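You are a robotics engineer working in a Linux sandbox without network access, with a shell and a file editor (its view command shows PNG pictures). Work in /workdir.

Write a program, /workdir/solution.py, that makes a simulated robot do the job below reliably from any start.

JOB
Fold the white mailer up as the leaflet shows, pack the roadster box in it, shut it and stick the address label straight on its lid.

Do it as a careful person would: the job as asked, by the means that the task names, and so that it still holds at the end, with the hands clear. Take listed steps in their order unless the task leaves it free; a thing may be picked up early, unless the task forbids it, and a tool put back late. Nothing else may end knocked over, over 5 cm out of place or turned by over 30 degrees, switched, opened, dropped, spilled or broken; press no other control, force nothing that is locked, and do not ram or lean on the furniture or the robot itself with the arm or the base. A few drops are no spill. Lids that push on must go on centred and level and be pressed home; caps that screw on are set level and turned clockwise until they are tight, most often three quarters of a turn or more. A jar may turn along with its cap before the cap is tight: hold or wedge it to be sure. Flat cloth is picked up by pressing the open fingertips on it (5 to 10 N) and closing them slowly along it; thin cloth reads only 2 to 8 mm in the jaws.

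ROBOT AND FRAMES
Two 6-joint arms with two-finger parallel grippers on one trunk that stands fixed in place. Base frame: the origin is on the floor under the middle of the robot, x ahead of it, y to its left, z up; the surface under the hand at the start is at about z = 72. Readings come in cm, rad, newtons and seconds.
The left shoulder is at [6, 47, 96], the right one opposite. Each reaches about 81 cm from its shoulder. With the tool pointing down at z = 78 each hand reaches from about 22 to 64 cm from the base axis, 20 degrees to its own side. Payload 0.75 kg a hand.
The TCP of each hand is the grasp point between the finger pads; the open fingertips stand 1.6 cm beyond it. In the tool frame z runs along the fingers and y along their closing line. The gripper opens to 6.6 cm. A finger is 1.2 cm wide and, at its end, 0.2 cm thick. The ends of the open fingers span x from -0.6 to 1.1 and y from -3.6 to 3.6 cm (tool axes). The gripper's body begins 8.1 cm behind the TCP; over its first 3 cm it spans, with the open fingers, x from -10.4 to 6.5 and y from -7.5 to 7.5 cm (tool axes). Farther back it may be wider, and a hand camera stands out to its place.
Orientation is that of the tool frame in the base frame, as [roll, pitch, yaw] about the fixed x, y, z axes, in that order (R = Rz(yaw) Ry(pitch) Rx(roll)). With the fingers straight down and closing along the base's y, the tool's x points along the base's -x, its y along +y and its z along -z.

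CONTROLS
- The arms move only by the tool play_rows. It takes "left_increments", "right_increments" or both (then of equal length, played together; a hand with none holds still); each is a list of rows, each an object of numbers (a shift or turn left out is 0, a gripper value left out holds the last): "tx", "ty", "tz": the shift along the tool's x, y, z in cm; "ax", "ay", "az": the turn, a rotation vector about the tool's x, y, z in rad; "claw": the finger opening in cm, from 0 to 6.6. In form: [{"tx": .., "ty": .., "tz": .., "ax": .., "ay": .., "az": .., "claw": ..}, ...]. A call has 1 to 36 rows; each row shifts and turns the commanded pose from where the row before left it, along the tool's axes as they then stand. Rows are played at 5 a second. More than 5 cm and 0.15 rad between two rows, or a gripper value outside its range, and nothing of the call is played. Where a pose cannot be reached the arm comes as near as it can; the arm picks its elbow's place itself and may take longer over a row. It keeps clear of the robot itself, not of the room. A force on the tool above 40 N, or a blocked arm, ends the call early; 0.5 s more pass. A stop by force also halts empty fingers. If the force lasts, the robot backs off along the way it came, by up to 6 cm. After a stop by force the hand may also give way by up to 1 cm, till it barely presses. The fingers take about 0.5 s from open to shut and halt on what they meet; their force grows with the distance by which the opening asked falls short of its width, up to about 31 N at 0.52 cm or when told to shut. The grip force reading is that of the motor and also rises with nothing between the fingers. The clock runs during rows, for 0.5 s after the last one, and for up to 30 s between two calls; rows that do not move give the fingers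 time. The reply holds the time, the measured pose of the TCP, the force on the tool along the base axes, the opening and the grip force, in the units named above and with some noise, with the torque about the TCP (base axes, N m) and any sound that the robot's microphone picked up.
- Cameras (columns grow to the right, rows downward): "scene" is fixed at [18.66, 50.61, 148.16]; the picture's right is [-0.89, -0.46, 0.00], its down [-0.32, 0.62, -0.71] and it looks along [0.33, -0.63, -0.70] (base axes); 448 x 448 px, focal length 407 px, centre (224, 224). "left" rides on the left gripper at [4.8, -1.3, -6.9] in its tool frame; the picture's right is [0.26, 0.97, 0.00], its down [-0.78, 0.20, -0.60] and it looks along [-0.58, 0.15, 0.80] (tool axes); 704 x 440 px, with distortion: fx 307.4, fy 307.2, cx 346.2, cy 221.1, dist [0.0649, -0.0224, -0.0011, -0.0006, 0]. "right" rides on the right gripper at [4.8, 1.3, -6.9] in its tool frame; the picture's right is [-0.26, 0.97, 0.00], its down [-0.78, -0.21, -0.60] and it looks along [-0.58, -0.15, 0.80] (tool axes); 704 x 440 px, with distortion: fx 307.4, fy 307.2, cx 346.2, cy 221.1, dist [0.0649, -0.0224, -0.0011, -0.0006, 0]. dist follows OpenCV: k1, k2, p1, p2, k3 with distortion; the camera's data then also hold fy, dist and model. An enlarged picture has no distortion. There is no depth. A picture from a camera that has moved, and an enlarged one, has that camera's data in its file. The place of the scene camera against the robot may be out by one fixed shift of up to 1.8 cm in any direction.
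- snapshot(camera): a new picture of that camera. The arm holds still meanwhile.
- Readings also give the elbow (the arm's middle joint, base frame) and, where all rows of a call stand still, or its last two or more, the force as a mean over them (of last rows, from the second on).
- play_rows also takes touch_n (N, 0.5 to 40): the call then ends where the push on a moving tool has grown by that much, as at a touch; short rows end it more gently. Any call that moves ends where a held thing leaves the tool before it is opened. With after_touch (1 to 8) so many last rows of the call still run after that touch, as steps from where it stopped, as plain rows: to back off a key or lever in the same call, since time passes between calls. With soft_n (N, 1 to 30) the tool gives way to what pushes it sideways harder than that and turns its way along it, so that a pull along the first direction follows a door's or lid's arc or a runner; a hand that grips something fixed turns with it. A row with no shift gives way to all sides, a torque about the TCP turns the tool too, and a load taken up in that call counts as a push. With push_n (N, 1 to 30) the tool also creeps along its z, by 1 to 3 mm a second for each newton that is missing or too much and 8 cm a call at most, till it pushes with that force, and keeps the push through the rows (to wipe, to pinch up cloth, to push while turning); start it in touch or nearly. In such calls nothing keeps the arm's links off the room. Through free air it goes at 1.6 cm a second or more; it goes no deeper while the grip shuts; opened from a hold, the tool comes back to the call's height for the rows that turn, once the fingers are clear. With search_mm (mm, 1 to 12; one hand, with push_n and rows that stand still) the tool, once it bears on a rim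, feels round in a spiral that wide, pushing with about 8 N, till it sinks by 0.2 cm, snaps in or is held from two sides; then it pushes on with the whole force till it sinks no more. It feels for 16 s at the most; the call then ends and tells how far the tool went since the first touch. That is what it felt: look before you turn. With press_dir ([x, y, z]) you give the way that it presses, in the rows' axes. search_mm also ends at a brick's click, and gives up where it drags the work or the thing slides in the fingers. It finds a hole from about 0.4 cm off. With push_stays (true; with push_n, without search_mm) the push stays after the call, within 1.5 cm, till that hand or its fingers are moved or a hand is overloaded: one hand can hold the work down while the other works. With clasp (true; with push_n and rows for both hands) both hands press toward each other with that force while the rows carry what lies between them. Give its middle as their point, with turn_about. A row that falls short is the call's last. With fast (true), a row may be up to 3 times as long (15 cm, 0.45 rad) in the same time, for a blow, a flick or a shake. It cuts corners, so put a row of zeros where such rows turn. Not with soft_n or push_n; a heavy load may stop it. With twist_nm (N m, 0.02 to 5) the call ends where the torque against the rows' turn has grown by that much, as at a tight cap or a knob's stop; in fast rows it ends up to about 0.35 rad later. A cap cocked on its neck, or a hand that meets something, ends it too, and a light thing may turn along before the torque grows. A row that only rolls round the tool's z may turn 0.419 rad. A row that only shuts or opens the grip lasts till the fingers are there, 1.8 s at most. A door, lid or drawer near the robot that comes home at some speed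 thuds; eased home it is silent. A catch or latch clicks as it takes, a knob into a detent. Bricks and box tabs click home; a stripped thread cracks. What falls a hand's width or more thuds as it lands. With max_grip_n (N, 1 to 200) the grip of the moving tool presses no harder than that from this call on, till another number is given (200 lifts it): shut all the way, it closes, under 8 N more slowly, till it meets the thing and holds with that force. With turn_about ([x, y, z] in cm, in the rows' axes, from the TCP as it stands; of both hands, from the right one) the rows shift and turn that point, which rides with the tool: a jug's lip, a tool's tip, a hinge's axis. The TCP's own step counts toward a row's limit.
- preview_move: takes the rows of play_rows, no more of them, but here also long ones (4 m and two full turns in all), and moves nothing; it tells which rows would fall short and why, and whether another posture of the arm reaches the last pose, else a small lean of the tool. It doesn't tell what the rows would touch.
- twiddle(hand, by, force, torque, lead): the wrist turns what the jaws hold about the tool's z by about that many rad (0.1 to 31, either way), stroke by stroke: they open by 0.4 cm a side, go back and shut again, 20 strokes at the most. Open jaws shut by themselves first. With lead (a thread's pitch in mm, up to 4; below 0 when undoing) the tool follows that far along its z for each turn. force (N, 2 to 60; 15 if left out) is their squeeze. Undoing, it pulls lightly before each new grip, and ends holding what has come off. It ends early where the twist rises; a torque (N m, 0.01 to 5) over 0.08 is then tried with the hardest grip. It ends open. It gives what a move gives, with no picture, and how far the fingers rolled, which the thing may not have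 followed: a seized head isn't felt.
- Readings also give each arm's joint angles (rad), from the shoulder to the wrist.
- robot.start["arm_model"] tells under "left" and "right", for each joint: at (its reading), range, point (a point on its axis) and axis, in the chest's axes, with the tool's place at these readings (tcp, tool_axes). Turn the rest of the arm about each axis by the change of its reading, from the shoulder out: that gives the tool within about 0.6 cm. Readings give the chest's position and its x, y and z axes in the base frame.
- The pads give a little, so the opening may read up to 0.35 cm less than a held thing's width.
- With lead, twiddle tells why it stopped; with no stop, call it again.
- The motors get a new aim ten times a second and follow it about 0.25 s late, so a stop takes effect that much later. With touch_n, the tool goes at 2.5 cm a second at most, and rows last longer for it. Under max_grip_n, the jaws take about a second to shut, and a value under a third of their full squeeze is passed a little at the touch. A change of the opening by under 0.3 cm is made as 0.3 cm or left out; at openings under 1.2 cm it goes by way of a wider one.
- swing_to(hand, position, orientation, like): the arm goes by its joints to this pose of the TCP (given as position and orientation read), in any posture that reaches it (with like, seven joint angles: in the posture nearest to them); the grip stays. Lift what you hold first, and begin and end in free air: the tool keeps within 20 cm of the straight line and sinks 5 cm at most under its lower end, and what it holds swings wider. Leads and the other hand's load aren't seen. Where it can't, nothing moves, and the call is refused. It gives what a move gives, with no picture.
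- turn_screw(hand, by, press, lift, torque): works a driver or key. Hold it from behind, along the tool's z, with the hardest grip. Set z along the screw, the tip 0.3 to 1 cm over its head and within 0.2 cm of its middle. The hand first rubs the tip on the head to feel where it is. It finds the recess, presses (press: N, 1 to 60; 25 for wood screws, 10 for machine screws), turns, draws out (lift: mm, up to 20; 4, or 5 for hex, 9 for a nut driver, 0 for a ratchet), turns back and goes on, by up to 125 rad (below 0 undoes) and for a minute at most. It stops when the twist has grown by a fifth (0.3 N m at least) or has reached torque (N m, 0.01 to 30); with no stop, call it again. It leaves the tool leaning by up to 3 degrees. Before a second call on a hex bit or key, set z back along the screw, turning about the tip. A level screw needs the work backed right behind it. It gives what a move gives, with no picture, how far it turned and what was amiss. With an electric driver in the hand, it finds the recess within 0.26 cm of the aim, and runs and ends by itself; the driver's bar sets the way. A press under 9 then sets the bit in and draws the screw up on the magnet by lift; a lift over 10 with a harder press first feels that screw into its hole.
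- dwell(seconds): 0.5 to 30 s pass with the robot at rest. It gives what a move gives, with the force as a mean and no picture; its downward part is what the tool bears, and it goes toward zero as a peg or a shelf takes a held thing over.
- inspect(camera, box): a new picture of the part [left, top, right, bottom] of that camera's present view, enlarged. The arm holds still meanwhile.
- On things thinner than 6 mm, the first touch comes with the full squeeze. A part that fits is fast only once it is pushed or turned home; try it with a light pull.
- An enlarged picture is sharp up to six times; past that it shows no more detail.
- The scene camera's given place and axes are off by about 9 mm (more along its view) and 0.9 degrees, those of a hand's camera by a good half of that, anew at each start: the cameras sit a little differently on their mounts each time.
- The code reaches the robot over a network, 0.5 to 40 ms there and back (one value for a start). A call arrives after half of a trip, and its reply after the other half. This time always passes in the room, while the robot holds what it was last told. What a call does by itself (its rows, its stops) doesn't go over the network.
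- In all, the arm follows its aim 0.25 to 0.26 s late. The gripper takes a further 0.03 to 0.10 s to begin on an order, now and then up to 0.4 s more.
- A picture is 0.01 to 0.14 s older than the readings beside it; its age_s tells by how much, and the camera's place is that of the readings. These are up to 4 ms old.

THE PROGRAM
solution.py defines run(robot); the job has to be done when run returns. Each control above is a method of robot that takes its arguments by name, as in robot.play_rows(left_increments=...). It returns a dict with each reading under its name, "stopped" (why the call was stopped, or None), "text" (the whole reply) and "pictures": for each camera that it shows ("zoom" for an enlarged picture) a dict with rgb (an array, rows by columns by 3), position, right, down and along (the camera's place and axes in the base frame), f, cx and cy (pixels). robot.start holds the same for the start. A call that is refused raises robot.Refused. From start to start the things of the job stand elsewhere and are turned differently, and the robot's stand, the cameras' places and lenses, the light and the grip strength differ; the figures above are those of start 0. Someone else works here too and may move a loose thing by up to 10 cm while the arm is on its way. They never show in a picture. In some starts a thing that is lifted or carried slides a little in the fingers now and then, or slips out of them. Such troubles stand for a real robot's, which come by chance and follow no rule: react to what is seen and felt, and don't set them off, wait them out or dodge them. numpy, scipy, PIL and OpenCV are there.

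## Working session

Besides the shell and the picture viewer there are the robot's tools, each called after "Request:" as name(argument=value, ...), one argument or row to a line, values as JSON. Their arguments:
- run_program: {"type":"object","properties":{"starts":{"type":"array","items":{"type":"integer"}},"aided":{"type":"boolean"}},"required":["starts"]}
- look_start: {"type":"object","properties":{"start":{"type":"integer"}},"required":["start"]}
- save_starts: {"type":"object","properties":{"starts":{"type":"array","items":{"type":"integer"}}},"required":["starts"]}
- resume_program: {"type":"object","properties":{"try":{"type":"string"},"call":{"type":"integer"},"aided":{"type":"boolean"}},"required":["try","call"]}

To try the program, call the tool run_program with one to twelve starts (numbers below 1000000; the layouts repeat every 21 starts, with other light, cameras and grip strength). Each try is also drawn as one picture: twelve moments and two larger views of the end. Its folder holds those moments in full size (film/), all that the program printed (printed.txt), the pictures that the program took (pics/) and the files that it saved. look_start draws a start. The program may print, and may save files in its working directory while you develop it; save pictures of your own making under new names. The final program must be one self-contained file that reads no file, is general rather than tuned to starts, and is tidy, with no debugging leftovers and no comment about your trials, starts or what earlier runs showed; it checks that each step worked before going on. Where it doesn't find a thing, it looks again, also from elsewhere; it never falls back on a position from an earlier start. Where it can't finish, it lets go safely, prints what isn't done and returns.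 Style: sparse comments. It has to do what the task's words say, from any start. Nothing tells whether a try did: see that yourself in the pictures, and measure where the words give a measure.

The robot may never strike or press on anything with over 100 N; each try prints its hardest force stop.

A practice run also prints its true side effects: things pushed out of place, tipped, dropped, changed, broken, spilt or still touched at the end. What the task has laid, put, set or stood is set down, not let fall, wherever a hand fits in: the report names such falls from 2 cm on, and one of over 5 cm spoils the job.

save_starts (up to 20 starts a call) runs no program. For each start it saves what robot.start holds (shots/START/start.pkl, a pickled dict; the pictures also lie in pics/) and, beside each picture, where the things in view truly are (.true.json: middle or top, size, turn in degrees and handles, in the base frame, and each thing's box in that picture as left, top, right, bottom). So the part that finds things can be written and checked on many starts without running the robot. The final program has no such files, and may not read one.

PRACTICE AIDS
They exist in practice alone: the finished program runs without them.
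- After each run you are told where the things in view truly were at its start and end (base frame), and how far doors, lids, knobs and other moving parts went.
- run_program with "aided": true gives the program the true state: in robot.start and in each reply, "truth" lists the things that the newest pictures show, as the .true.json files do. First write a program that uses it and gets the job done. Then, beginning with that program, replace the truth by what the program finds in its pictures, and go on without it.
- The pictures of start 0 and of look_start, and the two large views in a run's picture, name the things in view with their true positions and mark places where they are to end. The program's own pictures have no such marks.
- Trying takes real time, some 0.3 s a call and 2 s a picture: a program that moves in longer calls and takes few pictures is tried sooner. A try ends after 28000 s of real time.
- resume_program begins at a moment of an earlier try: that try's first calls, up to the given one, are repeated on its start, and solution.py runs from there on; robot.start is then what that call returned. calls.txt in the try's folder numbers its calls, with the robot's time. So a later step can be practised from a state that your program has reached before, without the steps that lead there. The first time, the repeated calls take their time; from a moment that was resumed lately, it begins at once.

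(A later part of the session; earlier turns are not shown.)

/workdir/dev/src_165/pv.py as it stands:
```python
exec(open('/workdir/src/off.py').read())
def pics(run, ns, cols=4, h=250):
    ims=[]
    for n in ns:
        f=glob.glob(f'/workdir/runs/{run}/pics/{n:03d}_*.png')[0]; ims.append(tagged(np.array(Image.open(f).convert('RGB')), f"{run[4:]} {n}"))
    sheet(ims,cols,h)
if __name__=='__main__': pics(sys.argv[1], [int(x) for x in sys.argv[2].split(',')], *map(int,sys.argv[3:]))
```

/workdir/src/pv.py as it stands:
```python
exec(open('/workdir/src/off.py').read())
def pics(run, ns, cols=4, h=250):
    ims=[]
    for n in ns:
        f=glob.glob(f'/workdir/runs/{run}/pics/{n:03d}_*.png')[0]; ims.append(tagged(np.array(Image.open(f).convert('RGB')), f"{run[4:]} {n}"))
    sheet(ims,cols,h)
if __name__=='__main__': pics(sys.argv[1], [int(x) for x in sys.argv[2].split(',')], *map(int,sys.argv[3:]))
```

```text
truly, at the end (base frame, cm): white mailer middle [40.3, -1.3, 72.1], turned -91.0 degrees; white mailer inside top [40.7, -1.3, 72.3], turned -91.0 degrees; address label middle [40.4, -3.5, 76.9], turned -91.0 degrees; label feeder middle [48.2, -37.1, 75.7], turned -57.0 degrees; white mailer right wall top middle [40.2, -9.8, 77.0], turned to 90.0 degrees (shut 90.0, open 0.0); white mailer right outer wall middle [40.2, -10.1, 74.6], turned to 89.4 degrees (shut 90.0, open 0.0); white mailer left wall top middle [40.4, 7.2, 77.0], turned to 80.9 degrees (shut 90.0, open 0.0); white mailer right inner wall middle [40.2, -9.4, 74.6], turned to 89.2 degrees (shut 90.0, open 0.0); white mailer right lid wing middle [40.2, -9.0, 75.0], turned to 88.6 degrees (shut 90.0, open 0.0); white mailer left outer wall middle [40.4, 7.6, 74.6], turned to 89.5 degrees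 (shut 90.0, open 0.0); white mailer left inner wall middle [40.4, 6.8, 74.7], turned to 98.1 degrees (shut 90.0, open 0.0); white mailer left lid wing middle [40.4, 6.4, 75.0], turned to 89.4 degrees (shut 90.0, open 0.0); white mailer front wall middle [35.0, -1.2, 74.5], turned to 89.4 degrees (shut 90.0, open 0.0); white mailer tuck flap middle [35.3, -1.2, 74.4], turned to 88.0 degrees (shut 90.0, open 0.0); white mailer lid middle [40.4, -1.3, 76.7], turned to 91.4 degrees (shut 90.0, open 0.0)
truly, parts that move: white mailer left outer wall turns from 90 (shut) to 0 (open) degrees: -0 at the start, -0.1 to 90.6 on the way, 89.5 at the end; white mailer left wall top turns from 90 (shut) to 0 (open) degrees: 0 at the start, 0 to 98.4 on the way, 80.9 at the end; white mailer left inner wall turns from 90 (shut) to 0 (open) degrees: 0 at the start, 0 to 110.2 on the way, 98.1 at the end; white mailer left back ear turns from 90 (shut) to 0 (open) degrees: 0 at the start, -2.9 to 140.8 on the way, 89.5 at the end; white mailer left front ear turns from 90 (shut) to 0 (open) degrees: -0 at the start, -20.1 to 135.5 on the way, 89.4 at the end; white mailer back wall turns from 90 (shut) to 0 (open) degrees: -0 at the start, -0 to 134.6 on the way, 91.2 at the end; white mailer front wall turns from 90 (shut) to 0 (open) degrees: 0 at the start, 0 to 145.8 on the way, 89.4 at the end; white mailer left lid wing turns from 90 (shut) to 0 (open) degrees: 0 at the start, 0 to 166.5 on the way, 89.4 at the end

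start 115: the program ran to its end; ended at 1366 s after 933 calls; force stops 0; side effects: none; picture: runs/172_start115/film.png
truly, at the start (base frame, cm): white mailer middle [42.3, -16.0, 72.1], turned -102.0 degrees; roadster box middle [48.9, 16.5, 73.7], turned -46.0 degrees; white mailer inside top [42.7, -16.1, 72.3], turned -102.0 degrees; address label middle [53.9, -44.5, 79.5], turned -69.0 degrees; red price sign middle [29.0, -90.0, 73.7], turned -90.0 degrees; green size sign middle [37.0, -90.0, 73.7], turned -90.0 degrees; white mailer left front ear middle [37.1, -3.9, 72.1], turned to -0.0 degrees (shut 90.0, open 0.0); white mailer left wall top middle [45.1, -2.3, 72.1], turned to 0.0 degrees (shut 90.0, open 0.0); white mailer front wall middle [34.8, -14.5, 72.1], turned to 0.0 degrees (shut 90.0, open 0.0); white mailer left inner wall middle [45.6, 0.3, 72.1], turned to 0.0 degrees (shut 90.0, open 0.0); white mailer left outer wall middle [44.5, -5.0, 72.1], turned to -0.0 degrees (shut 90.0, open 0.0); white mailer left back ear middle [51.8, -7.0, 72.1], turned to 0.0 degrees (shut 90.0, open 0.0); blue t-shirt middle [56.3, -77.1, 75.2], its own corners (two of the hem, then the upper outer ends) [[48.4, -77.5, 72.1], [55.6, -76.7, 72.1], [61.2, -86.9, 72.1], [50.8, -69.4, 72.1]], the middle of its top edge [64.7, -79.3, 72.5], 21% lying open; white mailer right front ear middle [32.8, -25.0, 72.1], turned to -0.0 degrees (shut 90.0, open 0.0); white mailer back wall middle [49.8, -17.5, 72.1], turned to -0.0 degrees (shut 90.0, open 0.0)
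truly, at the end (base frame, cm): white mailer middle [39.1, 0.1, 72.1], turned -89.0 degrees; white mailer inside top [39.5, 0.1, 72.3], turned -89.0 degrees; address label middle [39.6, -1.8, 76.9], turned -89.0 degrees; white mailer right wall top middle [39.2, -8.4, 76.9], turned to 91.3 degrees (shut 90.0, open 0.0); white mailer left wall top middle [38.9, 8.7, 77.0], turned to 82.4 degrees (shut 90.0, open 0.0); white mailer right outer wall middle [39.2, -8.7, 74.6], turned to 89.4 degrees (shut 90.0, open 0.0); label feeder middle [57.9, -43.0, 75.7], turned -69.0 degrees; white mailer right inner wall middle [39.2, -8.0, 74.6], turned to 87.9 degrees (shut 90.0, open 0.0); white mailer right lid wing middle [39.2, -7.6, 75.0], turned to 88.6 degrees (shut 90.0, open 0.0); white mailer left outer wall middle [38.9, 9.0, 74.6], turned to 89.5 degrees (shut 90.0, open 0.0); white mailer left inner wall middle [38.9, 8.3, 74.7], turned to 96.7 degrees (shut 90.0, open 0.0); white mailer left lid wing middle [39.0, 7.9, 75.0], turned to 88.8 degrees (shut 90.0, open 0.0); white mailer front wall middle [33.8, 0.1, 74.5], turned to 89.4 degrees (shut 90.0, open 0.0); white mailer tuck flap middle [34.1, 0.0, 74.4], turned to 88.0 degrees (shut 90.0, open 0.0); white mailer lid middle [39.1, 0.1, 76.7], turned to 91.5 degrees (shut 90.0, open 0.0)
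truly, parts that move: white mailer left front ear turns from 90 (shut) to 0 (open) degrees: -0 at the start, -33.2 to 133.6 on the way, 89.4 at the end; white mailer left wall top turns from 90 (shut) to 0 (open) degrees: 0 at the start, 0 to 98.7 on the way, 82.4 at the end; white mailer front wall turns from 90 (shut) to 0 (open) degrees: 0 at the start, 0 to 149.3 on the way, 89.4 at the end; white mailer left inner wall turns from 90 (shut) to 0 (open) degrees: 0 at the start, 0 to 111.2 on the way, 96.7 at the end; white mailer left outer wall turns from 90 (shut) to 0 (open) degrees: -0 at the start, -0.1 to 90.5 on the way, 89.5 at the end; white mailer left back ear turns from 90 (shut) to 0 (open) degrees: 0 at the start, -6 to 139.1 on the way, 89.5 at the end; white mailer right front ear turns from 90 (shut) to 0 (open) degrees: -0 at the start, -39.7 to 137.9 on the way, 89.4 at the end; white mailer back wall turns from 90 (shut) to 0 (open) degrees: -0 at the start, -0 to 135.3 on the way, 91.1 at the end
Trying again: the roadster box is not held

start 116: the program ran to its end; ended at 1215 s after 850 calls; force stops 0; side effects: none; picture: runs/172_start116/film.png
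truly, at the start (base frame, cm): white mailer middle [26.9, -10.2, 72.1], turned -89.0 degrees; roadster box middle [52.7, 8.4, 73.7], turned 157.0 degrees; white mailer inside top [27.3, -10.2, 72.3], turned -89.0 degrees; address label middle [46.2, -38.1, 79.5], turned -91.0 degrees; label feeder middle [50.5, -38.2, 75.7], turned -91.0 degrees; white mailer right lid wing middle [42.4, -19.3, 72.1], turned to 0.0 degrees (shut 90.0, open 0.0); white mailer right back ear middle [34.7, -20.8, 72.1], turned to 0.0 degrees (shut 90.0, open 0.0); white mailer left wall top middle [26.7, 3.8, 72.1], turned to 0.0 degrees (shut 90.0, open 0.0); white mailer left outer wall middle [26.7, 1.1, 72.1], turned to -0.0 degrees (shut 90.0, open 0.0); white mailer left inner wall middle [26.6, 6.5, 72.1], turned to 0.0 degrees (shut 90.0, open 0.0); white mailer right inner wall middle [27.3, -26.8, 72.1], turned to 0.0 degrees (shut 90.0, open 0.0); white mailer left back ear middle [34.2, 0.7, 72.1], turned to 0.0 degrees (shut 90.0, open 0.0); white mailer right wall top middle [27.2, -24.2, 72.1], turned to 0.0 degrees (shut 90.0, open 0.0); white mailer left front ear middle [19.2, 0.4, 72.1], turned to -0.0 degrees (shut 90.0, open 0.0); white mailer right outer wall middle [27.2, -21.4, 72.1], turned to -0.0 degrees (shut 90.0, open 0.0); white mailer left lid wing middle [42.0, -0.5, 72.1], turned to 0.0 degrees (shut 90.0, open 0.0)
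truly, at the end (base frame, cm): white mailer middle [40.1, -1.4, 72.1], turned -92.0 degrees; white mailer inside top [40.5, -1.4, 72.3], turned -92.0 degrees; address label middle [40.4, -3.4, 76.9], turned -91.0 degrees; label feeder middle [50.5, -38.2, 75.7], turned -91.0 degrees; white mailer right wall top middle [39.9, -9.9, 77.0], turned to 87.9 degrees (shut 90.0, open 0.0); white mailer right outer wall middle [39.9, -10.2, 74.6], turned to 89.4 degrees (shut 90.0, open 0.0); white mailer right inner wall middle [39.9, -9.5, 74.6], turned to 91.2 degrees (shut 90.0, open 0.0); white mailer left wall top middle [40.4, 7.2, 77.0], turned to 82.4 degrees (shut 90.0, open 0.0); white mailer right lid wing middle [39.9, -9.1, 75.0], turned to 88.6 degrees (shut 90.0, open 0.0); white mailer left outer wall middle [40.4, 7.5, 74.6], turned to 89.5 degrees (shut 90.0, open 0.0); white mailer left inner wall middle [40.4, 6.8, 74.7], turned to 96.6 degrees (shut 90.0, open 0.0); white mailer left lid wing middle [40.4, 6.4, 75.0], turned to 88.7 degrees (shut 90.0, open 0.0); white mailer front wall middle [34.8, -1.2, 74.5], turned to 89.4 degrees (shut 90.0, open 0.0); white mailer tuck flap middle [35.1, -1.2, 74.4], turned to 88.0 degrees (shut 90.0, open 0.0); white mailer lid middle [40.2, -1.4, 76.7], turned to 91.5 degrees (shut 90.0, open 0.0)
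truly, parts that move: white mailer right lid wing turns from 90 (shut) to 0 (open) degrees: 0 at the start, 0 to 164.5 on the way, 88.6 at the end; white mailer right back ear turns from 90 (shut) to 0 (open) degrees: 0 at the start, -0.5 to 139.9 on the way, 89.4 at the end; white mailer left wall top turns from 90 (shut) to 0 (open) degrees: 0 at the start, 0 to 98.3 on the way, 82.4 at the end; white mailer left outer wall turns from 90 (shut) to 0 (open) degrees: -0 at the start, -0.1 to 90.6 on the way, 89.5 at the end; white mailer left inner wall turns from 90 (shut) to 0 (open) degrees: 0 at the start, 0 to 107.3 on the way, 96.6 at the end; white mailer right inner wall turns from 90 (shut) to 0 (open) degrees: 0 at the start, 0 to 104.4 on the way, 91.2 at the end; white mailer left back ear turns from 90 (shut) to 0 (open) degrees: 0 at the start, 0 to 140 on the way, 89.5 at the end; white mailer right wall top turns from 90 (shut) to 0 (open) degrees: 0 at the start, 0 to 98.5 on the way, 87.9 at the end
Trying again: the roadster box is not held

start 117: the program ran to its end; ended at 1281 s after 892 calls; force stops 0; side effects: none; picture: runs/172_start117/film.png
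truly, at the start (base frame, cm): white mailer middle [32.0, -13.7, 72.1], turned -61.0 degrees; roadster box middle [47.3, 10.9, 73.7], turned -115.0 degrees; white mailer inside top [32.3, -13.5, 72.3], turned -61.0 degrees; address label middle [43.4, -47.8, 79.5], turned -92.0 degrees; white mailer left wall top middle [25.1, -1.6, 72.1], turned to 0.0 degrees (shut 90.0, open 0.0); white mailer left outer wall middle [26.4, -3.9, 72.1], turned to -0.0 degrees (shut 90.0, open 0.0); white mailer left back ear middle [33.2, -0.7, 72.1], turned to 0.0 degrees (shut 90.0, open 0.0); white mailer left inner wall middle [23.8, 0.8, 72.1], turned to 0.0 degrees (shut 90.0, open 0.0); white mailer left front ear middle [20.1, -8.1, 72.1], turned to -0.0 degrees (shut 90.0, open 0.0); white mailer left lid wing middle [40.6, 2.0, 72.1], turned to 0.0 degrees (shut 90.0, open 0.0); white mailer back wall middle [38.6, -10.0, 72.1], turned to -0.0 degrees (shut 90.0, open 0.0); white mailer lid middle [45.2, -6.3, 72.1], turned to -0.0 degrees (shut 90.0, open 0.0); white mailer front wall middle [25.3, -17.5, 72.1], turned to 0.0 degrees (shut 90.0, open 0.0); white mailer tuck flap middle [51.4, -2.8, 72.1], turned to 0.0 degrees (shut 90.0, open 0.0); white mailer right back ear middle [43.8, -19.4, 72.1], turned to 0.0 degrees (shut 90.0, open 0.0); white mailer right outer wall middle [37.5, -23.5, 72.1], turned to -0.0 degrees (shut 90.0, open 0.0)
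truly, at the end (base frame, cm): white mailer inside top [40.4, -0.8, 72.3], turned -90.0 degrees; address label middle [40.5, -3.0, 76.9], turned -90.0 degrees; label feeder middle [47.7, -47.9, 75.7], turned -92.0 degrees; white mailer right wall top middle [40.0, -9.3, 77.0], turned to 87.3 degrees (shut 90.0, open 0.0); white mailer right outer wall middle [40.0, -9.7, 74.6], turned to 89.4 degrees (shut 90.0, open 0.0); white mailer left wall top middle [40.0, 7.7, 77.0], turned to 81.3 degrees (shut 90.0, open 0.0); white mailer right inner wall middle [40.0, -8.9, 74.6], turned to 91.8 degrees (shut 90.0, open 0.0); white mailer right lid wing middle [40.0, -8.5, 75.0], turned to 88.6 degrees (shut 90.0, open 0.0); white mailer left outer wall middle [40.0, 8.1, 74.6], turned to 89.5 degrees (shut 90.0, open 0.0); white mailer left inner wall middle [40.0, 7.3, 74.7], turned to 97.7 degrees (shut 90.0, open 0.0); white mailer left lid wing middle [40.0, 6.9, 75.0], turned to 88.7 degrees (shut 90.0, open 0.0); white mailer front wall middle [34.7, -0.8, 74.5], turned to 89.4 degrees (shut 90.0, open 0.0); white mailer tuck flap middle [35.0, -0.8, 74.4], turned to 88.0 degrees (shut 90.0, open 0.0); white mailer lid middle [40.0, -0.8, 76.7], turned to 91.5 degrees (shut 90.0, open 0.0)
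truly, parts that move: white mailer left wall top turns from 90 (shut) to 0 (open) degrees: 0 at the start, 0 to 98.6 on the way, 81.3 at the end; white mailer left outer wall turns from 90 (shut) to 0 (open) degrees: -0 at the start, -0.1 to 90.5 on the way, 89.5 at the end; white mailer left back ear turns from 90 (shut) to 0 (open) degrees: 0 at the start, -5.9 to 137.8 on the way, 89.5 at the end; white mailer left inner wall turns from 90 (shut) to 0 (open) degrees: 0 at the start, 0 to 109.6 on the way, 97.7 at the end; white mailer left front ear turns from 90 (shut) to 0 (open) degrees: -0 at the start, -30.3 to 130.9 on the way, 89.4 at the end; white mailer left lid wing turns from 90 (shut) to 0 (open) degrees: 0 at the start, 0 to 163.4 on the way, 88.7 at the end; white mailer back wall turns from 90 (shut) to 0 (open) degrees: -0 at the start, -0 to 134.9 on the way, 91.1 at the end; white mailer lid turns from 90 (shut) to 0 (open) degrees: -0 at the start, -15.8 to 91.5 on the way, 91.5 at the end

start 118: the program ran to its end; ended at 1201 s after 813 calls; force stops 0; side effects: none; picture: runs/172_start118/film.png
truly, at the start (base frame, cm): white mailer middle [31.1, -15.9, 72.1], turned -109.0 degrees; roadster box middle [44.9, 9.9, 73.7], turned -139.0 degrees; white mailer inside top [31.4, -16.0, 72.3], turned -109.0 degrees; address label middle [44.1, -47.3, 79.5], turned -79.0 degrees; white mailer left front ear middle [27.5, -3.2, 72.1], turned to -0.0 degrees (shut 90.0, open 0.0); white mailer left wall top middle [35.6, -2.6, 72.1], turned to 0.0 degrees (shut 90.0, open 0.0); white mailer left outer wall middle [34.7, -5.2, 72.1], turned to -0.0 degrees (shut 90.0, open 0.0); white mailer left inner wall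 middle [36.5, -0.1, 72.1], turned to 0.0 degrees (shut 90.0, open 0.0); white mailer front wall middle [23.9, -13.4, 72.1], turned to 0.0 degrees (shut 90.0, open 0.0); white mailer left back ear middle [41.7, -8.1, 72.1], turned to 0.0 degrees (shut 90.0, open 0.0); white mailer back wall middle [38.3, -18.4, 72.1], turned to -0.0 degrees (shut 90.0, open 0.0); label feeder middle [48.4, -46.5, 75.7], turned -79.0 degrees; white mailer left lid wing middle [48.6, -11.9, 72.1], turned to 0.0 degrees (shut 90.0, open 0.0); white mailer right inner wall middle [25.6, -31.6, 72.1], turned to 0.0 degrees (shut 90.0, open 0.0); white mailer right back ear middle [34.7, -28.5, 72.1], turned to 0.0 degrees (shut 90.0, open 0.0); white mailer right wall top middle [26.5, -29.1, 72.1], turned to 0.0 degrees (shut 90.0, open 0.0)
truly, at the end (base frame, cm): white mailer inside top [40.4, -1.0, 72.3], turned -91.0 degrees; address label middle [40.5, -3.2, 76.9], turned -91.0 degrees; label feeder middle [48.4, -46.5, 75.7], turned -79.0 degrees; white mailer right wall top middle [39.9, -9.6, 77.0], turned to 88.7 degrees (shut 90.0, open 0.0); white mailer left wall top middle [40.1, 7.5, 77.0], turned to 81.0 degrees (shut 90.0, open 0.0); white mailer right outer wall middle [39.9, -9.9, 74.6], turned to 89.4 degrees (shut 90.0, open 0.0); white mailer right inner wall middle [39.9, -9.2, 74.6], turned to 90.4 degrees (shut 90.0, open 0.0); white mailer right lid wing middle [39.9, -8.8, 75.0], turned to 88.6 degrees (shut 90.0, open 0.0); white mailer left outer wall middle [40.1, 7.8, 74.6], turned to 89.5 degrees (shut 90.0, open 0.0); white mailer left inner wall middle [40.1, 7.1, 74.7], turned to 98.0 degrees (shut 90.0, open 0.0); white mailer left lid wing middle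 [40.1, 6.7, 75.0], turned to 89.4 degrees (shut 90.0, open 0.0); white mailer front wall middle [34.8, -1.0, 74.5], turned to 89.4 degrees (shut 90.0, open 0.0); white mailer tuck flap middle [35.1, -1.0, 74.4], turned to 88.0 degrees (shut 90.0, open 0.0); white mailer lid middle [40.1, -1.0, 76.7], turned to 91.4 degrees (shut 90.0, open 0.0)
truly, parts that move: white mailer left front ear turns from 90 (shut) to 0 (open) degrees: -0 at the start, -31.9 to 135.8 on the way, 89.4 at the end; white mailer left wall top turns from 90 (shut) to 0 (open) degrees: 0 at the start, 0 to 98.4 on the way, 81 at the end; white mailer left outer wall turns from 90 (shut) to 0 (open) degrees: -0 at the start, -0 to 90.6 on the way, 89.5 at the end; white mailer left inner wall turns from 90 (shut) to 0 (open) degrees: 0 at the start, 0 to 111.4 on the way, 98 at the end; white mailer front wall turns from 90 (shut) to 0 (open) degrees: 0 at the start, 0 to 149.3 on the way, 89.4 at the end; white mailer left back ear turns from 90 (shut) to 0 (open) degrees: 0 at the start, -6.7 to 140.8 on the way, 89.5 at the end; white mailer back wall turns from 90 (shut) to 0 (open) degrees: -0 at the start, -0 to 135.5 on the way, 91.2 at the end; white mailer left lid wing turns from 90 (shut) to 0 (open) degrees: 0 at the start, 0 to 166.5 on the way, 89.4 at the end

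start 119: the program ran to its end; ended at 1303 s after 900 calls; force stops 0; side effects: none; picture: runs/172_start119/film.png
truly, at the start (base frame, cm): white mailer middle [37.0, -9.2, 72.1], turned -65.0 degrees; roadster box middle [54.9, 23.5, 73.7], turned 81.0 degrees; white mailer inside top [37.4, -9.1, 72.3], turned -65.0 degrees; address label middle [58.7, -35.1, 79.5], turned -58.0 degrees; white mailer right front ear middle [34.6, -22.1, 72.1], turned to -0.0 degrees (shut 90.0, open 0.0); white mailer right wall top middle [42.8, -21.9, 72.1], turned to 0.0 degrees (shut 90.0, open 0.0); white mailer right outer wall middle [41.7, -19.5, 72.1], turned to -0.0 degrees (shut 90.0, open 0.0); white mailer right inner wall middle [43.9, -24.4, 72.1], turned to 0.0 degrees (shut 90.0, open 0.0); white mailer right back ear middle [48.3, -15.9, 72.1], turned to 0.0 degrees (shut 90.0, open 0.0); white mailer front wall middle [30.1, -12.4, 72.1], turned to 0.0 degrees (shut 90.0, open 0.0); white mailer back wall middle [44.0, -6.0, 72.1], turned to -0.0 degrees (shut 90.0, open 0.0); white mailer right lid wing middle [54.8, -11.4, 72.1], turned to 0.0 degrees (shut 90.0, open 0.0); label feeder middle [62.4, -32.8, 75.7], turned -58.0 degrees; white mailer left front ear middle [25.7, -2.6, 72.1], turned to -0.0 degrees (shut 90.0, open 0.0); white mailer lid middle [50.8, -2.9, 72.1], turned to -0.0 degrees (shut 90.0, open 0.0); white mailer left outer wall middle [32.3, 1.0, 72.1], turned to -0.0 degrees (shut 90.0, open 0.0)
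truly, at the end (base frame, cm): white mailer middle [39.8, -1.2, 72.1], turned -91.0 degrees; white mailer inside top [40.2, -1.2, 72.3], turned -91.0 degrees; address label middle [40.2, -3.3, 76.9], turned -90.0 degrees; white mailer right wall top middle [39.8, -9.7, 77.0], turned to 87.6 degrees (shut 90.0, open 0.0); white mailer right outer wall middle [39.8, -10.1, 74.6], turned to 89.4 degrees (shut 90.0, open 0.0); white mailer left wall top middle [39.9, 7.3, 77.0], turned to 81.2 degrees (shut 90.0, open 0.0); white mailer right inner wall middle [39.8, -9.4, 74.6], turned to 91.6 degrees (shut 90.0, open 0.0); white mailer right lid wing middle [39.8, -9.0, 75.0], turned to 88.8 degrees (shut 90.0, open 0.0); white mailer left outer wall middle [39.9, 7.6, 74.6], turned to 89.5 degrees (shut 90.0, open 0.0); white mailer left inner wall middle [39.9, 6.9, 74.7], turned to 97.9 degrees (shut 90.0, open 0.0); white mailer left lid wing middle [39.9, 6.5, 75.0], turned to 90.3 degrees (shut 90.0, open 0.0); label feeder middle [62.4, -32.8, 75.7], turned -58.0 degrees; red price sign middle [29.0, -75.0, 73.7], turned -90.0 degrees; blue t-shirt middle [56.3, -62.1, 75.2], its own corners (two of the hem, then the upper outer ends) [[48.4, -62.5, 72.1], [55.6, -61.7, 72.1], [61.2, -71.9, 72.1], [50.8, -54.4, 72.1]], the middle of its top edge [64.7, -64.3, 72.5], 21% lying open; white mailer front wall middle [34.6, -1.2, 74.5], turned to 89.4 degrees (shut 90.0, open 0.0); green size sign middle [37.0, -75.0, 73.7], turned -90.0 degrees
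truly, parts that move: white mailer right front ear turns from 90 (shut) to 0 (open) degrees: -0 at the start, -26.7 to 140.1 on the way, 89.4 at the end; white mailer right wall top turns from 90 (shut) to 0 (open) degrees: 0 at the start, 0 to 99.2 on the way, 87.6 at the end; white mailer right outer wall turns from 90 (shut) to 0 (open) degrees: -0 at the start, -0 to 90.5 on the way, 89.4 at the end; white mailer right inner wall turns from 90 (shut) to 0 (open) degrees: 0 at the start, 0 to 108.9 on the way, 91.6 at the end; white mailer right back ear turns from 90 (shut) to 0 (open) degrees: 0 at the start, -1 to 139.4 on the way, 89.4 at the end; white mailer front wall turns from 90 (shut) to 0 (open) degrees: 0 at the start, 0 to 145.6 on the way, 89.4 at the end; white mailer back wall turns from 90 (shut) to 0 (open) degrees: -0 at the start, -0 to 135 on the way, 91.2 at the end; white mailer right lid wing turns from 90 (shut) to 0 (open) degrees: 0 at the start, -0.6 to 166 on the way, 88.8 at the end

start 120: the program ran to its end; ended at 1186 s after 811 calls; force stops 0; side effects: none; picture: runs/172_start120/film.png
truly, at the start (base frame, cm): white mailer middle [41.5, -11.1, 72.1], turned -124.0 degrees; roadster box middle [55.5, 18.3, 73.7], turned 58.0 degrees; white mailer inside top [41.9, -11.3, 72.3], turned -124.0 degrees; address label middle [55.8, -44.5, 79.5], turned -83.0 degrees; white mailer right back ear middle [41.8, -24.2, 72.1], turned to 0.0 degrees (shut 90.0, open 0.0); white mailer right lid wing middle [48.9, -27.4, 72.1], turned to 0.0 degrees (shut 90.0, open 0.0); white mailer right inner wall middle [32.2, -24.9, 72.1], turned to 0.0 degrees (shut 90.0, open 0.0); white mailer right wall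 top middle [33.7, -22.7, 72.1], turned to 0.0 degrees (shut 90.0, open 0.0); white mailer right outer wall middle [35.2, -20.4, 72.1], turned to -0.0 degrees (shut 90.0, open 0.0); white mailer back wall middle [47.9, -15.4, 72.1], turned to -0.0 degrees (shut 90.0, open 0.0); white mailer lid middle [54.1, -19.6, 72.1], turned to -0.0 degrees (shut 90.0, open 0.0); white mailer right front ear middle [29.3, -15.8, 72.1], turned to -0.0 degrees (shut 90.0, open 0.0); label feeder middle [60.1, -43.9, 75.7], turned -83.0 degrees; white mailer tuck flap middle [60.0, -23.6, 72.1], turned to 0.0 degrees (shut 90.0, open 0.0); white mailer front wall middle [35.2, -6.8, 72.1], turned to 0.0 degrees (shut 90.0, open 0.0); white mailer left lid wing middle [59.5, -11.8, 72.1], turned to 0.0 degrees (shut 90.0, open 0.0)
truly, at the end (base frame, cm): white mailer middle [39.7, -0.4, 72.1], turned -90.0 degrees; white mailer inside top [40.1, -0.4, 72.3], turned -90.0 degrees; address label middle [40.1, -2.6, 76.9], turned -91.0 degrees; white mailer right wall top middle [39.6, -9.0, 76.9], turned to 92.4 degrees (shut 90.0, open 0.0); white mailer left wall top middle [39.8, 8.1, 77.0], turned to 84.9 degrees (shut 90.0, open 0.0); white mailer right outer wall middle [39.6, -9.3, 74.6], turned to 89.4 degrees (shut 90.0, open 0.0); white mailer left outer wall middle [39.8, 8.4, 74.6], turned to 89.4 degrees (shut 90.0, open 0.0); white mailer right inner wall middle [39.6, -8.6, 74.6], turned to 86.7 degrees (shut 90.0, open 0.0); white mailer right lid wing middle [39.7, -8.2, 75.0], turned to 89.6 degrees (shut 90.0, open 0.0); white mailer left inner wall middle [39.8, 7.7, 74.7], turned to 94.2 degrees (shut 90.0, open 0.0); white mailer left lid wing middle [39.8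, 7.3, 75.0], turned to 90.1 degrees (shut 90.0, open 0.0); label feeder middle [60.1, -43.9, 75.7], turned -83.0 degrees; white mailer front wall middle [34.4, -0.4, 74.5], turned to 89.4 degrees (shut 90.0, open 0.0); white mailer tuck flap middle [34.7, -0.4, 74.4], turned to 88.0 degrees (shut 90.0, open 0.0)
truly, parts that move: white mailer right back ear turns from 90 (shut) to 0 (open) degrees: 0 at the start, -0.2 to 139.6 on the way, 89.4 at the end; white mailer right lid wing turns from 90 (shut) to 0 (open) degrees: 0 at the start, 0 to 167.5 on the way, 89.6 at the end; white mailer right inner wall turns from 90 (shut) to 0 (open) degrees: 0 at the start, 0 to 100.2 on the way, 86.7 at the end; white mailer right wall top turns from 90 (shut) to 0 (open) degrees: 0 at the start, 0 to 99.3 on the way, 92.4 at the end; white mailer right outer wall turns from 90 (shut) to 0 (open) degrees: -0 at the start, -0 to 90.5 on the way, 89.4 at the end; white mailer back wall turns from 90 (shut) to 0 (open) degrees: -0 at the start, -0 to 131.7 on the way, 91.2 at the end; white mailer lid turns from 90 (shut) to 0 (open) degrees: -0 at the start, -13.4 to 91.5 on the way, 91.4 at the end; white mailer right front ear turns from 90 (shut) to 0 (open) degrees: -0 at the start, -40.5 to 138 on the way, 89.4 at the end
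```

```bash
cd /workdir; ls runs/172_start109/pics | tail -40; grep -n "def see_label" -B2 -A12 src/e_job.py | head -5; grep -n "def papery\|def find_label\|def whiteness\|def find_print\|def overlap\|LABEL =" -A14 src/d_see.py | cut -c1-260
```

```text
885_left.json
885_left.png
888_left.json
888_left.png
893_right.json
893_right.png
896_right.json
896_right.png
899_right.json
899_right.png
905_right.json
905_right.png
921_left.json
921_left.png
925_left.json
925_left.png
930_right.json
930_right.png
933_right.json
933_right.png
936_right.json
936_right.png
941_right.json
941_right.png
958_left.json
958_left.png
962_left.json
962_left.png
968_right.json
968_right.png
971_right.json
971_right.png
974_right.json
974_right.png
979_right.json
979_right.png
995_left.json
995_left.png
999_left.json
999_left.png
446-class Job(Lid):
447-    """Labels the mailer."""
448:    def see_label(s):
449-        for x, y, far in ((49, -38, 30), (42, -32, 34), (52, -46, 34), (40, -48, 34)):
450-            label = find_label(s.rig.watch("right", np.array([x, y, TABLE + 7.5]), 180, 15, far))
234:    def overlap(s, state, view, mask):
235-        """How well the outline and a mask agree, from 0 to 1."""
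236-        inside = cv2.fillConvexPoly(np.zeros(mask.shape, np.uint8), cv2.convexHull(np.int32(view.project(s.edges(state)[0]))), 1)
237-        around = (cv2.dilate(inside, np.ones((17, 17))) > 0) & view.free; inside = inside > 0; mask = mask > 0
238-        return (inside & mask & around).sum() / max(1, ((inside | mask) & around).sum(), .7 * inside.sum())
239:BOX, BOX_TOP, LABEL = Cuboid([10, 4.4, 3.4]), Cuboid([10, 4.4, 0]), Cuboid([6, 8, 0])
240-def rectangle(u, v, far=None): return [(-u, -v), (u, -v), (u, far or v), (-u, far or v)]
241-def filled(mask, gap):
242-    mask = cv2.morphologyEx(np.uint8(mask), cv2.MORPH_CLOSE, cv2.getStructuringElement(cv2.MORPH_ELLIPSE, (gap, gap)))
243-    for contour in cv2.findContours(mask, cv2.RETR_LIST, cv2.CHAIN_APPROX_SIMPLE)[0]:
244-        if cv2.contourArea(contour, True) > 0 and cv2.contourArea(contour) < 900: cv2.drawContours(mask, [contour], 0, 1, -1)
245-    return mask
246-def gaudy(view):
247-    """1 where a pixel has the box's yellow, red or blue, and -1 elsewhere."""
248-    red, green, blue = cv2.split(cv2.GaussianBlur(view.rgb, (0, 0), .8) + 2)
249-    return view.free * (2. * filled(((blue < .33 * red) | (green < .5 * red) | (blue > 1.5 * red + 5)) & (green < 1.05 * np.maximum(red, blue)), 5) - 1)
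250-def find_box(view):
251-    """The box's sides show their colours in some lights only, so its top alone is tried too."""
252-    xs, ys = np.arange(15, 68, .4), np.arange(-30, 52, .4); mask = gaudy(view); fits = []
253-    _, pose = best_match(view.flatten(mask, TABLE + 3.4, xs, ys), xs, ys, [(rectangle(6, 3.4), 1.5, -.5), (rectangle(6, 3.4), 0, 0), (rectangle(5, 2.2), 0, 1)], range(0, 180, 10))
--
259:def papery(view):
260-    """1 where a pixel has the label's white, print included, -1 where the feeder's dark grey, and -0.4 elsewhere."""
261-    red, _, blue = cv2.split(cv2.GaussianBlur(view.rgb, (0, 0), .7) + 2); bright = np.percentile(red[view.free], 85)
262-    tint = np.percentile((blue / red)[view.free & (red > .5 * bright)], 15)
263-    return view.free * np.where(filled((blue > 1.22 * tint * red) & (red > .55 * bright), 7), 1, np.where(red < .5 * bright, -1, -.4))
264:def find_label(view, z=TABLE + 7.5):
265-    xs, ys = np.arange(20, 72, .3), np.arange(-66, -10, .3); mask = papery(view)
266-    _, pose = best_match(view.flatten(mask, z, xs, ys), xs, ys, [(rectangle(4.8, 1.8, 9), 0, -1), (rectangle(3, 4), .6, -.5), (rectangle(3, 4), 0, 1)], range(-180, 180, 6))
267-    state = refine(LABEL, pose | dict(z=z), dict(x=2, y=2, yaw=15), [view], (15, 10, 8, 6), [mask])
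268-    return state if LABEL.overlap(state, view, mask) > .75 else None
269:def whiteness(view, label):
270-    """How bright it is where the label's far half lies on the feeder; 0 where that is not in view."""
271-    points = block([-2.5, 0, 0], [2.5, 3.5, 0], .3) @ rz(label["yaw"]).T + [label[k] for k in "xyz"]
272-    return np.percentile((view.rgb.min(2) * view.free)[view.pixel(view.project(points))], 70)
273-def inky(view):
274-    """1 where a pixel lies in black print, and -1 where it is blank."""
275-    grey = view.rgb.max(2); blank = cv2.morphologyEx(grey, cv2.MORPH_CLOSE, np.ones((25, 25)))
276-    return np.clip(13 * (1 - cv2.blur(grey / (blank + 1), (5, 5))) - 1.8, -1, 1)
277:def find_print(view, lid, z):
278-    """How well the label's barcode and heading are matched on the lid, and where."""
279-    xs, ys = lid["x"] + np.arange(-4.6, 4.6, .15), lid["y"] + np.arange(-7.2, 7.2, .15)
280-    patches = [(rectangle(3, 4), 0, -.6), (rectangle(2.2, -.1, 2.1), 0, 0), (rectangle(2, 3.2, -.9), 0, 1), (rectangle(2, -2.2, 3.4), 0, 1)]
281-    return best_match(view.flatten(inky(view), z, xs, ys), xs, ys, patches, lid["yaw"] + np.arange(-30, 31, 2))
```

View /workdir/runs/172_start109/film.png

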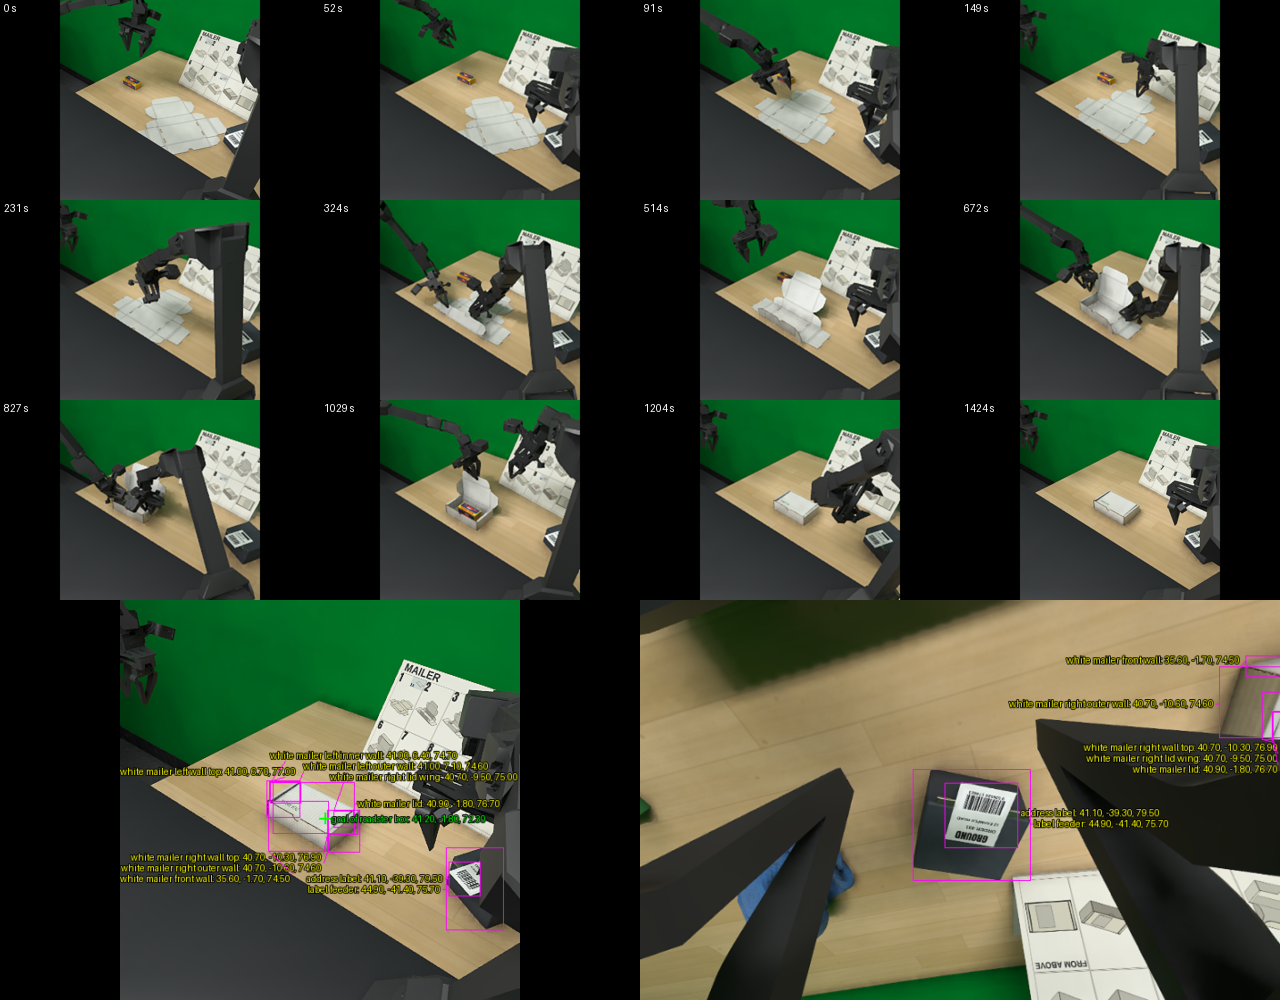

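```bash
cd /workdir/src; python3 pv.py 172_start109 893,896,899,905,941,979 2 400; sed -n 1,75p d_see.py | cut -c1-240; cat t_lab.py
```

```text
"#Seeing"
DIRECTIONS = 12
class View:
    """A hand camera's picture with its place, what the robot hides in it, and its edges by direction."""
    def __init__(s, rig, hand, picture):
        s.arm = rig.arm[hand]; s.q = s.arm.q; s.lens = picture; s.eye, s.axes = s.arm.camera(s.q)
        s.rgb = picture["rgb"].astype(np.float32); hidden = np.zeros(s.rgb.shape[:2], np.uint8); other = rig.arm[OTHER[hand]]
        for part in s.arm.parts(s.q, s.arm.width)[:2] + other.parts(other.q, other.width):
            part = part[(part - s.eye) @ s.axes[:, 2] > 1.5]
            if len(part): cv2.fillConvexPoly(hidden, cv2.convexHull(np.int32(s.project(part))), 1)
        hidden[:1] = hidden[-1:] = hidden[:, :1] = hidden[:, -1:] = 1
        s.free = cv2.distanceTransform(1 - hidden, cv2.DIST_L2, 3) > 7
        light = cv2.GaussianBlur(np.log(s.rgb + 15), (0, 0), .7); light = 2 * light - light.mean(2, keepdims=True)
        x, y = np.meshgrid(*[np.arange(-5., 6)] * 2); edges = []; mean = np.full((1, 3), 1 / 3)
        for a in np.arange(DIRECTIONS) * 180 / DIRECTIONS:
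            line = np.exp(-(x * cos(a) + y * sin(a)) ** 2 / .5 - (y * cos(a) - x * sin(a)) ** 2 / 18); line[line < .05] = 0
            smooth = cv2.filter2D(light, -1, line / line.sum()); sobel = np.outer([1, 2, 1], [-1, 0, 1]) / 8
            across, along = [cv2.sqrt(cv2.transform(cv2.filter2D(smooth, -1, sobel * cos(b) + sobel.T * sin(b)) ** 2, mean)) for b in (a, a + 90)]
            edge = np.maximum(0, across - along / 2); edges.append(np.maximum(0, edge - .6 * cv2.blur(edge, (13, 13))))
        s.edges = np.array(edges); s.supports = {}
    def project(s, points):
        d = (points - s.eye) @ s.axes; depth = np.maximum(d[..., 2], .5); x, y = d[..., 0] / depth, d[..., 1] / depth
        k1, k2, p1, p2, _ = s.lens["dist"]; r2 = np.minimum(x * x + y * y, 2); k = 1 + k1 * r2 + k2 * r2 * r2
        x, y = x * k + 2 * p1 * x * y + p2 * (r2 + 2 * x * x), y * k + p1 * (r2 + 2 * y * y) + 2 * p2 * x * y
        return np.clip(np.stack([s.lens["f"] * x + s.lens["cx"], s.lens["fy"] * y + s.lens["cy"]], -1) - .5, -9000, 9000)
    def pixel(s, at): return np.clip(np.rint(at[..., 1]).astype(int), 0, s.free.shape[0] - 1), np.clip(np.rint(at[..., 0]).astype(int), 0, s.free.shape[1] - 1)
    def trace(s, points, tangents):
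        """Where bits of edge lie in the picture, their normals, direction bins and lengths in pixels."""
        at = s.project(points); step = s.project(points + tangents / 2) - s.project(points - tangents / 2); length = norm(step) + 1e-9
        bins = np.rint(np.arctan2(step[..., 0], -step[..., 1]) / np.pi * DIRECTIONS).astype(int) % DIRECTIONS
        return at, step[..., ::-1] * [-1, 1] / length[..., None], bins, np.minimum(length, 8) * s.free[s.pixel(at)]
    def support(s, slack):
        """How much more of an edge there is within so many pixels than chance would give."""
        if slack not in s.supports:
            disc = cv2.getStructuringElement(cv2.MORPH_ELLIPSE, (2 * slack + 1,) * 2)
            near = [cv2.GaussianBlur(cv2.dilate(e ** 2 / (e ** 2 + .025 ** 2), disc), (0, 0), .4 + slack / 2) for e in s.edges]
            s.supports[slack] = np.array([n - .25 - .5 * cv2.blur(n, (41, 41)) for n in near])
        return s.supports[slack]
    def snap(s, points, tangents, weights, reach):
        """The likeliest edge across each bit of edge: its place, the normal and a weight."""
        at, normals, bins, lengths = s.trace(points, tangents); offsets = np.arange(-2 * reach, 2 * reach + .1, .5); each = np.arange(len(at))
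        line = at[:, None] + offsets[:, None] * normals[:, None]
        found = map_coordinates(s.edges, [bins[:, None] + 0 * offsets, line[..., 1], line[..., 0]], order=1) * s.free[s.pixel(line)]
        before, here, after = found[:, :-2], found[:, 1:-1], found[:, 2:]
        merit = here / (here + .04) * (here >= before) * (here > after) * np.exp(-(offsets[1:-1] / reach) ** 2 / 2); best = merit.argmax(1)
        before, here, after = before[each, best], here[each, best], after[each, best]
        offset = offsets[best + 1] + np.clip((after - before) / (2 * here - before - after + 1e-9), -1, 1) / 4
        return at + offset[:, None] * normals, normals, weights * lengths / 8 * (merit.max(1) > 0) * here ** 2 / (here ** 2 + .025 ** 2)
    def paleness(s):
        """1 where a lit pixel has the colour of card, -1 where that of the table, 0 where it cannot be told."""
        rgb = cv2.GaussianBlur(s.rgb, (0, 0), 1.2) + 5; blue = np.log(rgb[..., 2] / rgb[..., 0])
        lit = s.free & (rgb[..., 0] > .5 * np.percentile(rgb[s.free, 0], 85)); wood, card = np.percentile(blue[lit], [7, 93])
        return lit * np.clip(5 * (blue - (wood + card) / 2) / max(.3, card - wood), -1, 1)
    def border(s, image, points, tangents, reach):
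        """Like snap, for where an image turns from 1 inside an outline to -1 outside."""
        at, normals, _, lengths = s.trace(points, tangents); offsets = np.arange(-reach, reach + 1)
        total = np.cumsum(image[s.pixel(at[:, None] + offsets[:, None] * normals[:, None])], 1); peak = total.max(1)
        return at + (offsets[total.argmax(1), None] + .5) * normals, normals, lengths / 8 * np.clip(np.minimum(peak, peak - total[:, -1]) / 5 - .4, 0, 1)
    def flatten(s, image, z, xs, ys):
        """An image of the picture's size laid on a level plane; 0 where the plane is not seen."""
        at = s.project(grid(xs, ys, [z])).reshape(len(xs), len(ys), 2)
        return np.float32((image * s.free)[s.pixel(at)])
def outline_bits(outline, step=.5):
    """The middles of short bits of an outline, and the bits as vectors."""
    corners = np.c_[outline, np.zeros(len(outline))]; middles, bits = [], []
    for a, b in zip(corners, np.roll(corners, -1, 0)):
        count = max(1, round(norm(b - a) / step)); middles += [a + (b - a) * (k + .5) / count for k in range(count)]; bits += [(b - a) / count] * count
    return np.array(middles), np.array(bits)
class Mailer:
    """The mailer's edges for a state, which holds x, y and yaw and the angle of each crease."""
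    def __init__(s):
        s.bits = {}
        for name, (_, _, _, outline) in PANELS.items():
            points, bits = outline_bits(outline); outward = np.cross(unit(bits), UP)
exec(open('/workdir/src/off.py').read())
LAY = pickle.load(open('/workdir/dev/lay.pkl', 'rb'))
st=pickle.load(open('/workdir/shots/8/start.pkl','rb')); arm=Arm('right',st); top=4.85
def dense(path):
    out=[]
    for (p0,R0,*_),(p1,R1,*_) in zip(path,path[1:]):
        for k in np.linspace(0,1,8)[:-1]: out.append((p0+(p1-p0)*k,R0@rot(rotvec(R0.T@R1)*k)))
    return out+path[-1:]
for X,Y in ((39,0),(41,-4)):
  lid=Frame(dict(x=X,y=Y,yaw=-90),'right'); print(X,Y)
  for n in (0,1,2,4,9,12,14,17,18):
    b=LAY[n]['address label']; m=Frame(dict(x=b['centre'][0],y=b['centre'][1],yaw=b['yaw']),'right'); p=np.array([0,-3,7.5]); row=[]
    for by, camera in grid([65, 55, 45], [1, -1]):
        R, Q = (tool(slant(a, -90), camera * U) for a in (by, 45))
        path = dense([m(p - 5 * R[:, 2], R, 2.5), m(p, R), m(p + 9 * UP, R), lid([2.1, -.3, top + 12], Q), lid([2.1, -2.6, top + 1.2], Q), lid([2.1, -5.5, top + 1.6], Q)])
        c,q=arm.posture(path); Qs=[]
        if q is None: row.append('--'); continue
        for pp,RR,*_ in path: q=arm.solve(pp,RR,q); Qs.append(q)
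        Qs=np.array(Qs); mg=np.minimum(Qs-LIMITS[0],LIMITS[1]-Qs).min(0); row.append(f'{c:.0f}/j{mg.argmin()+1}:{mg.min():.2f}/{np.abs(Qs[:,4]).min():.1f}')
    print(n,b['centre'][:2],b['yaw'],row)
```

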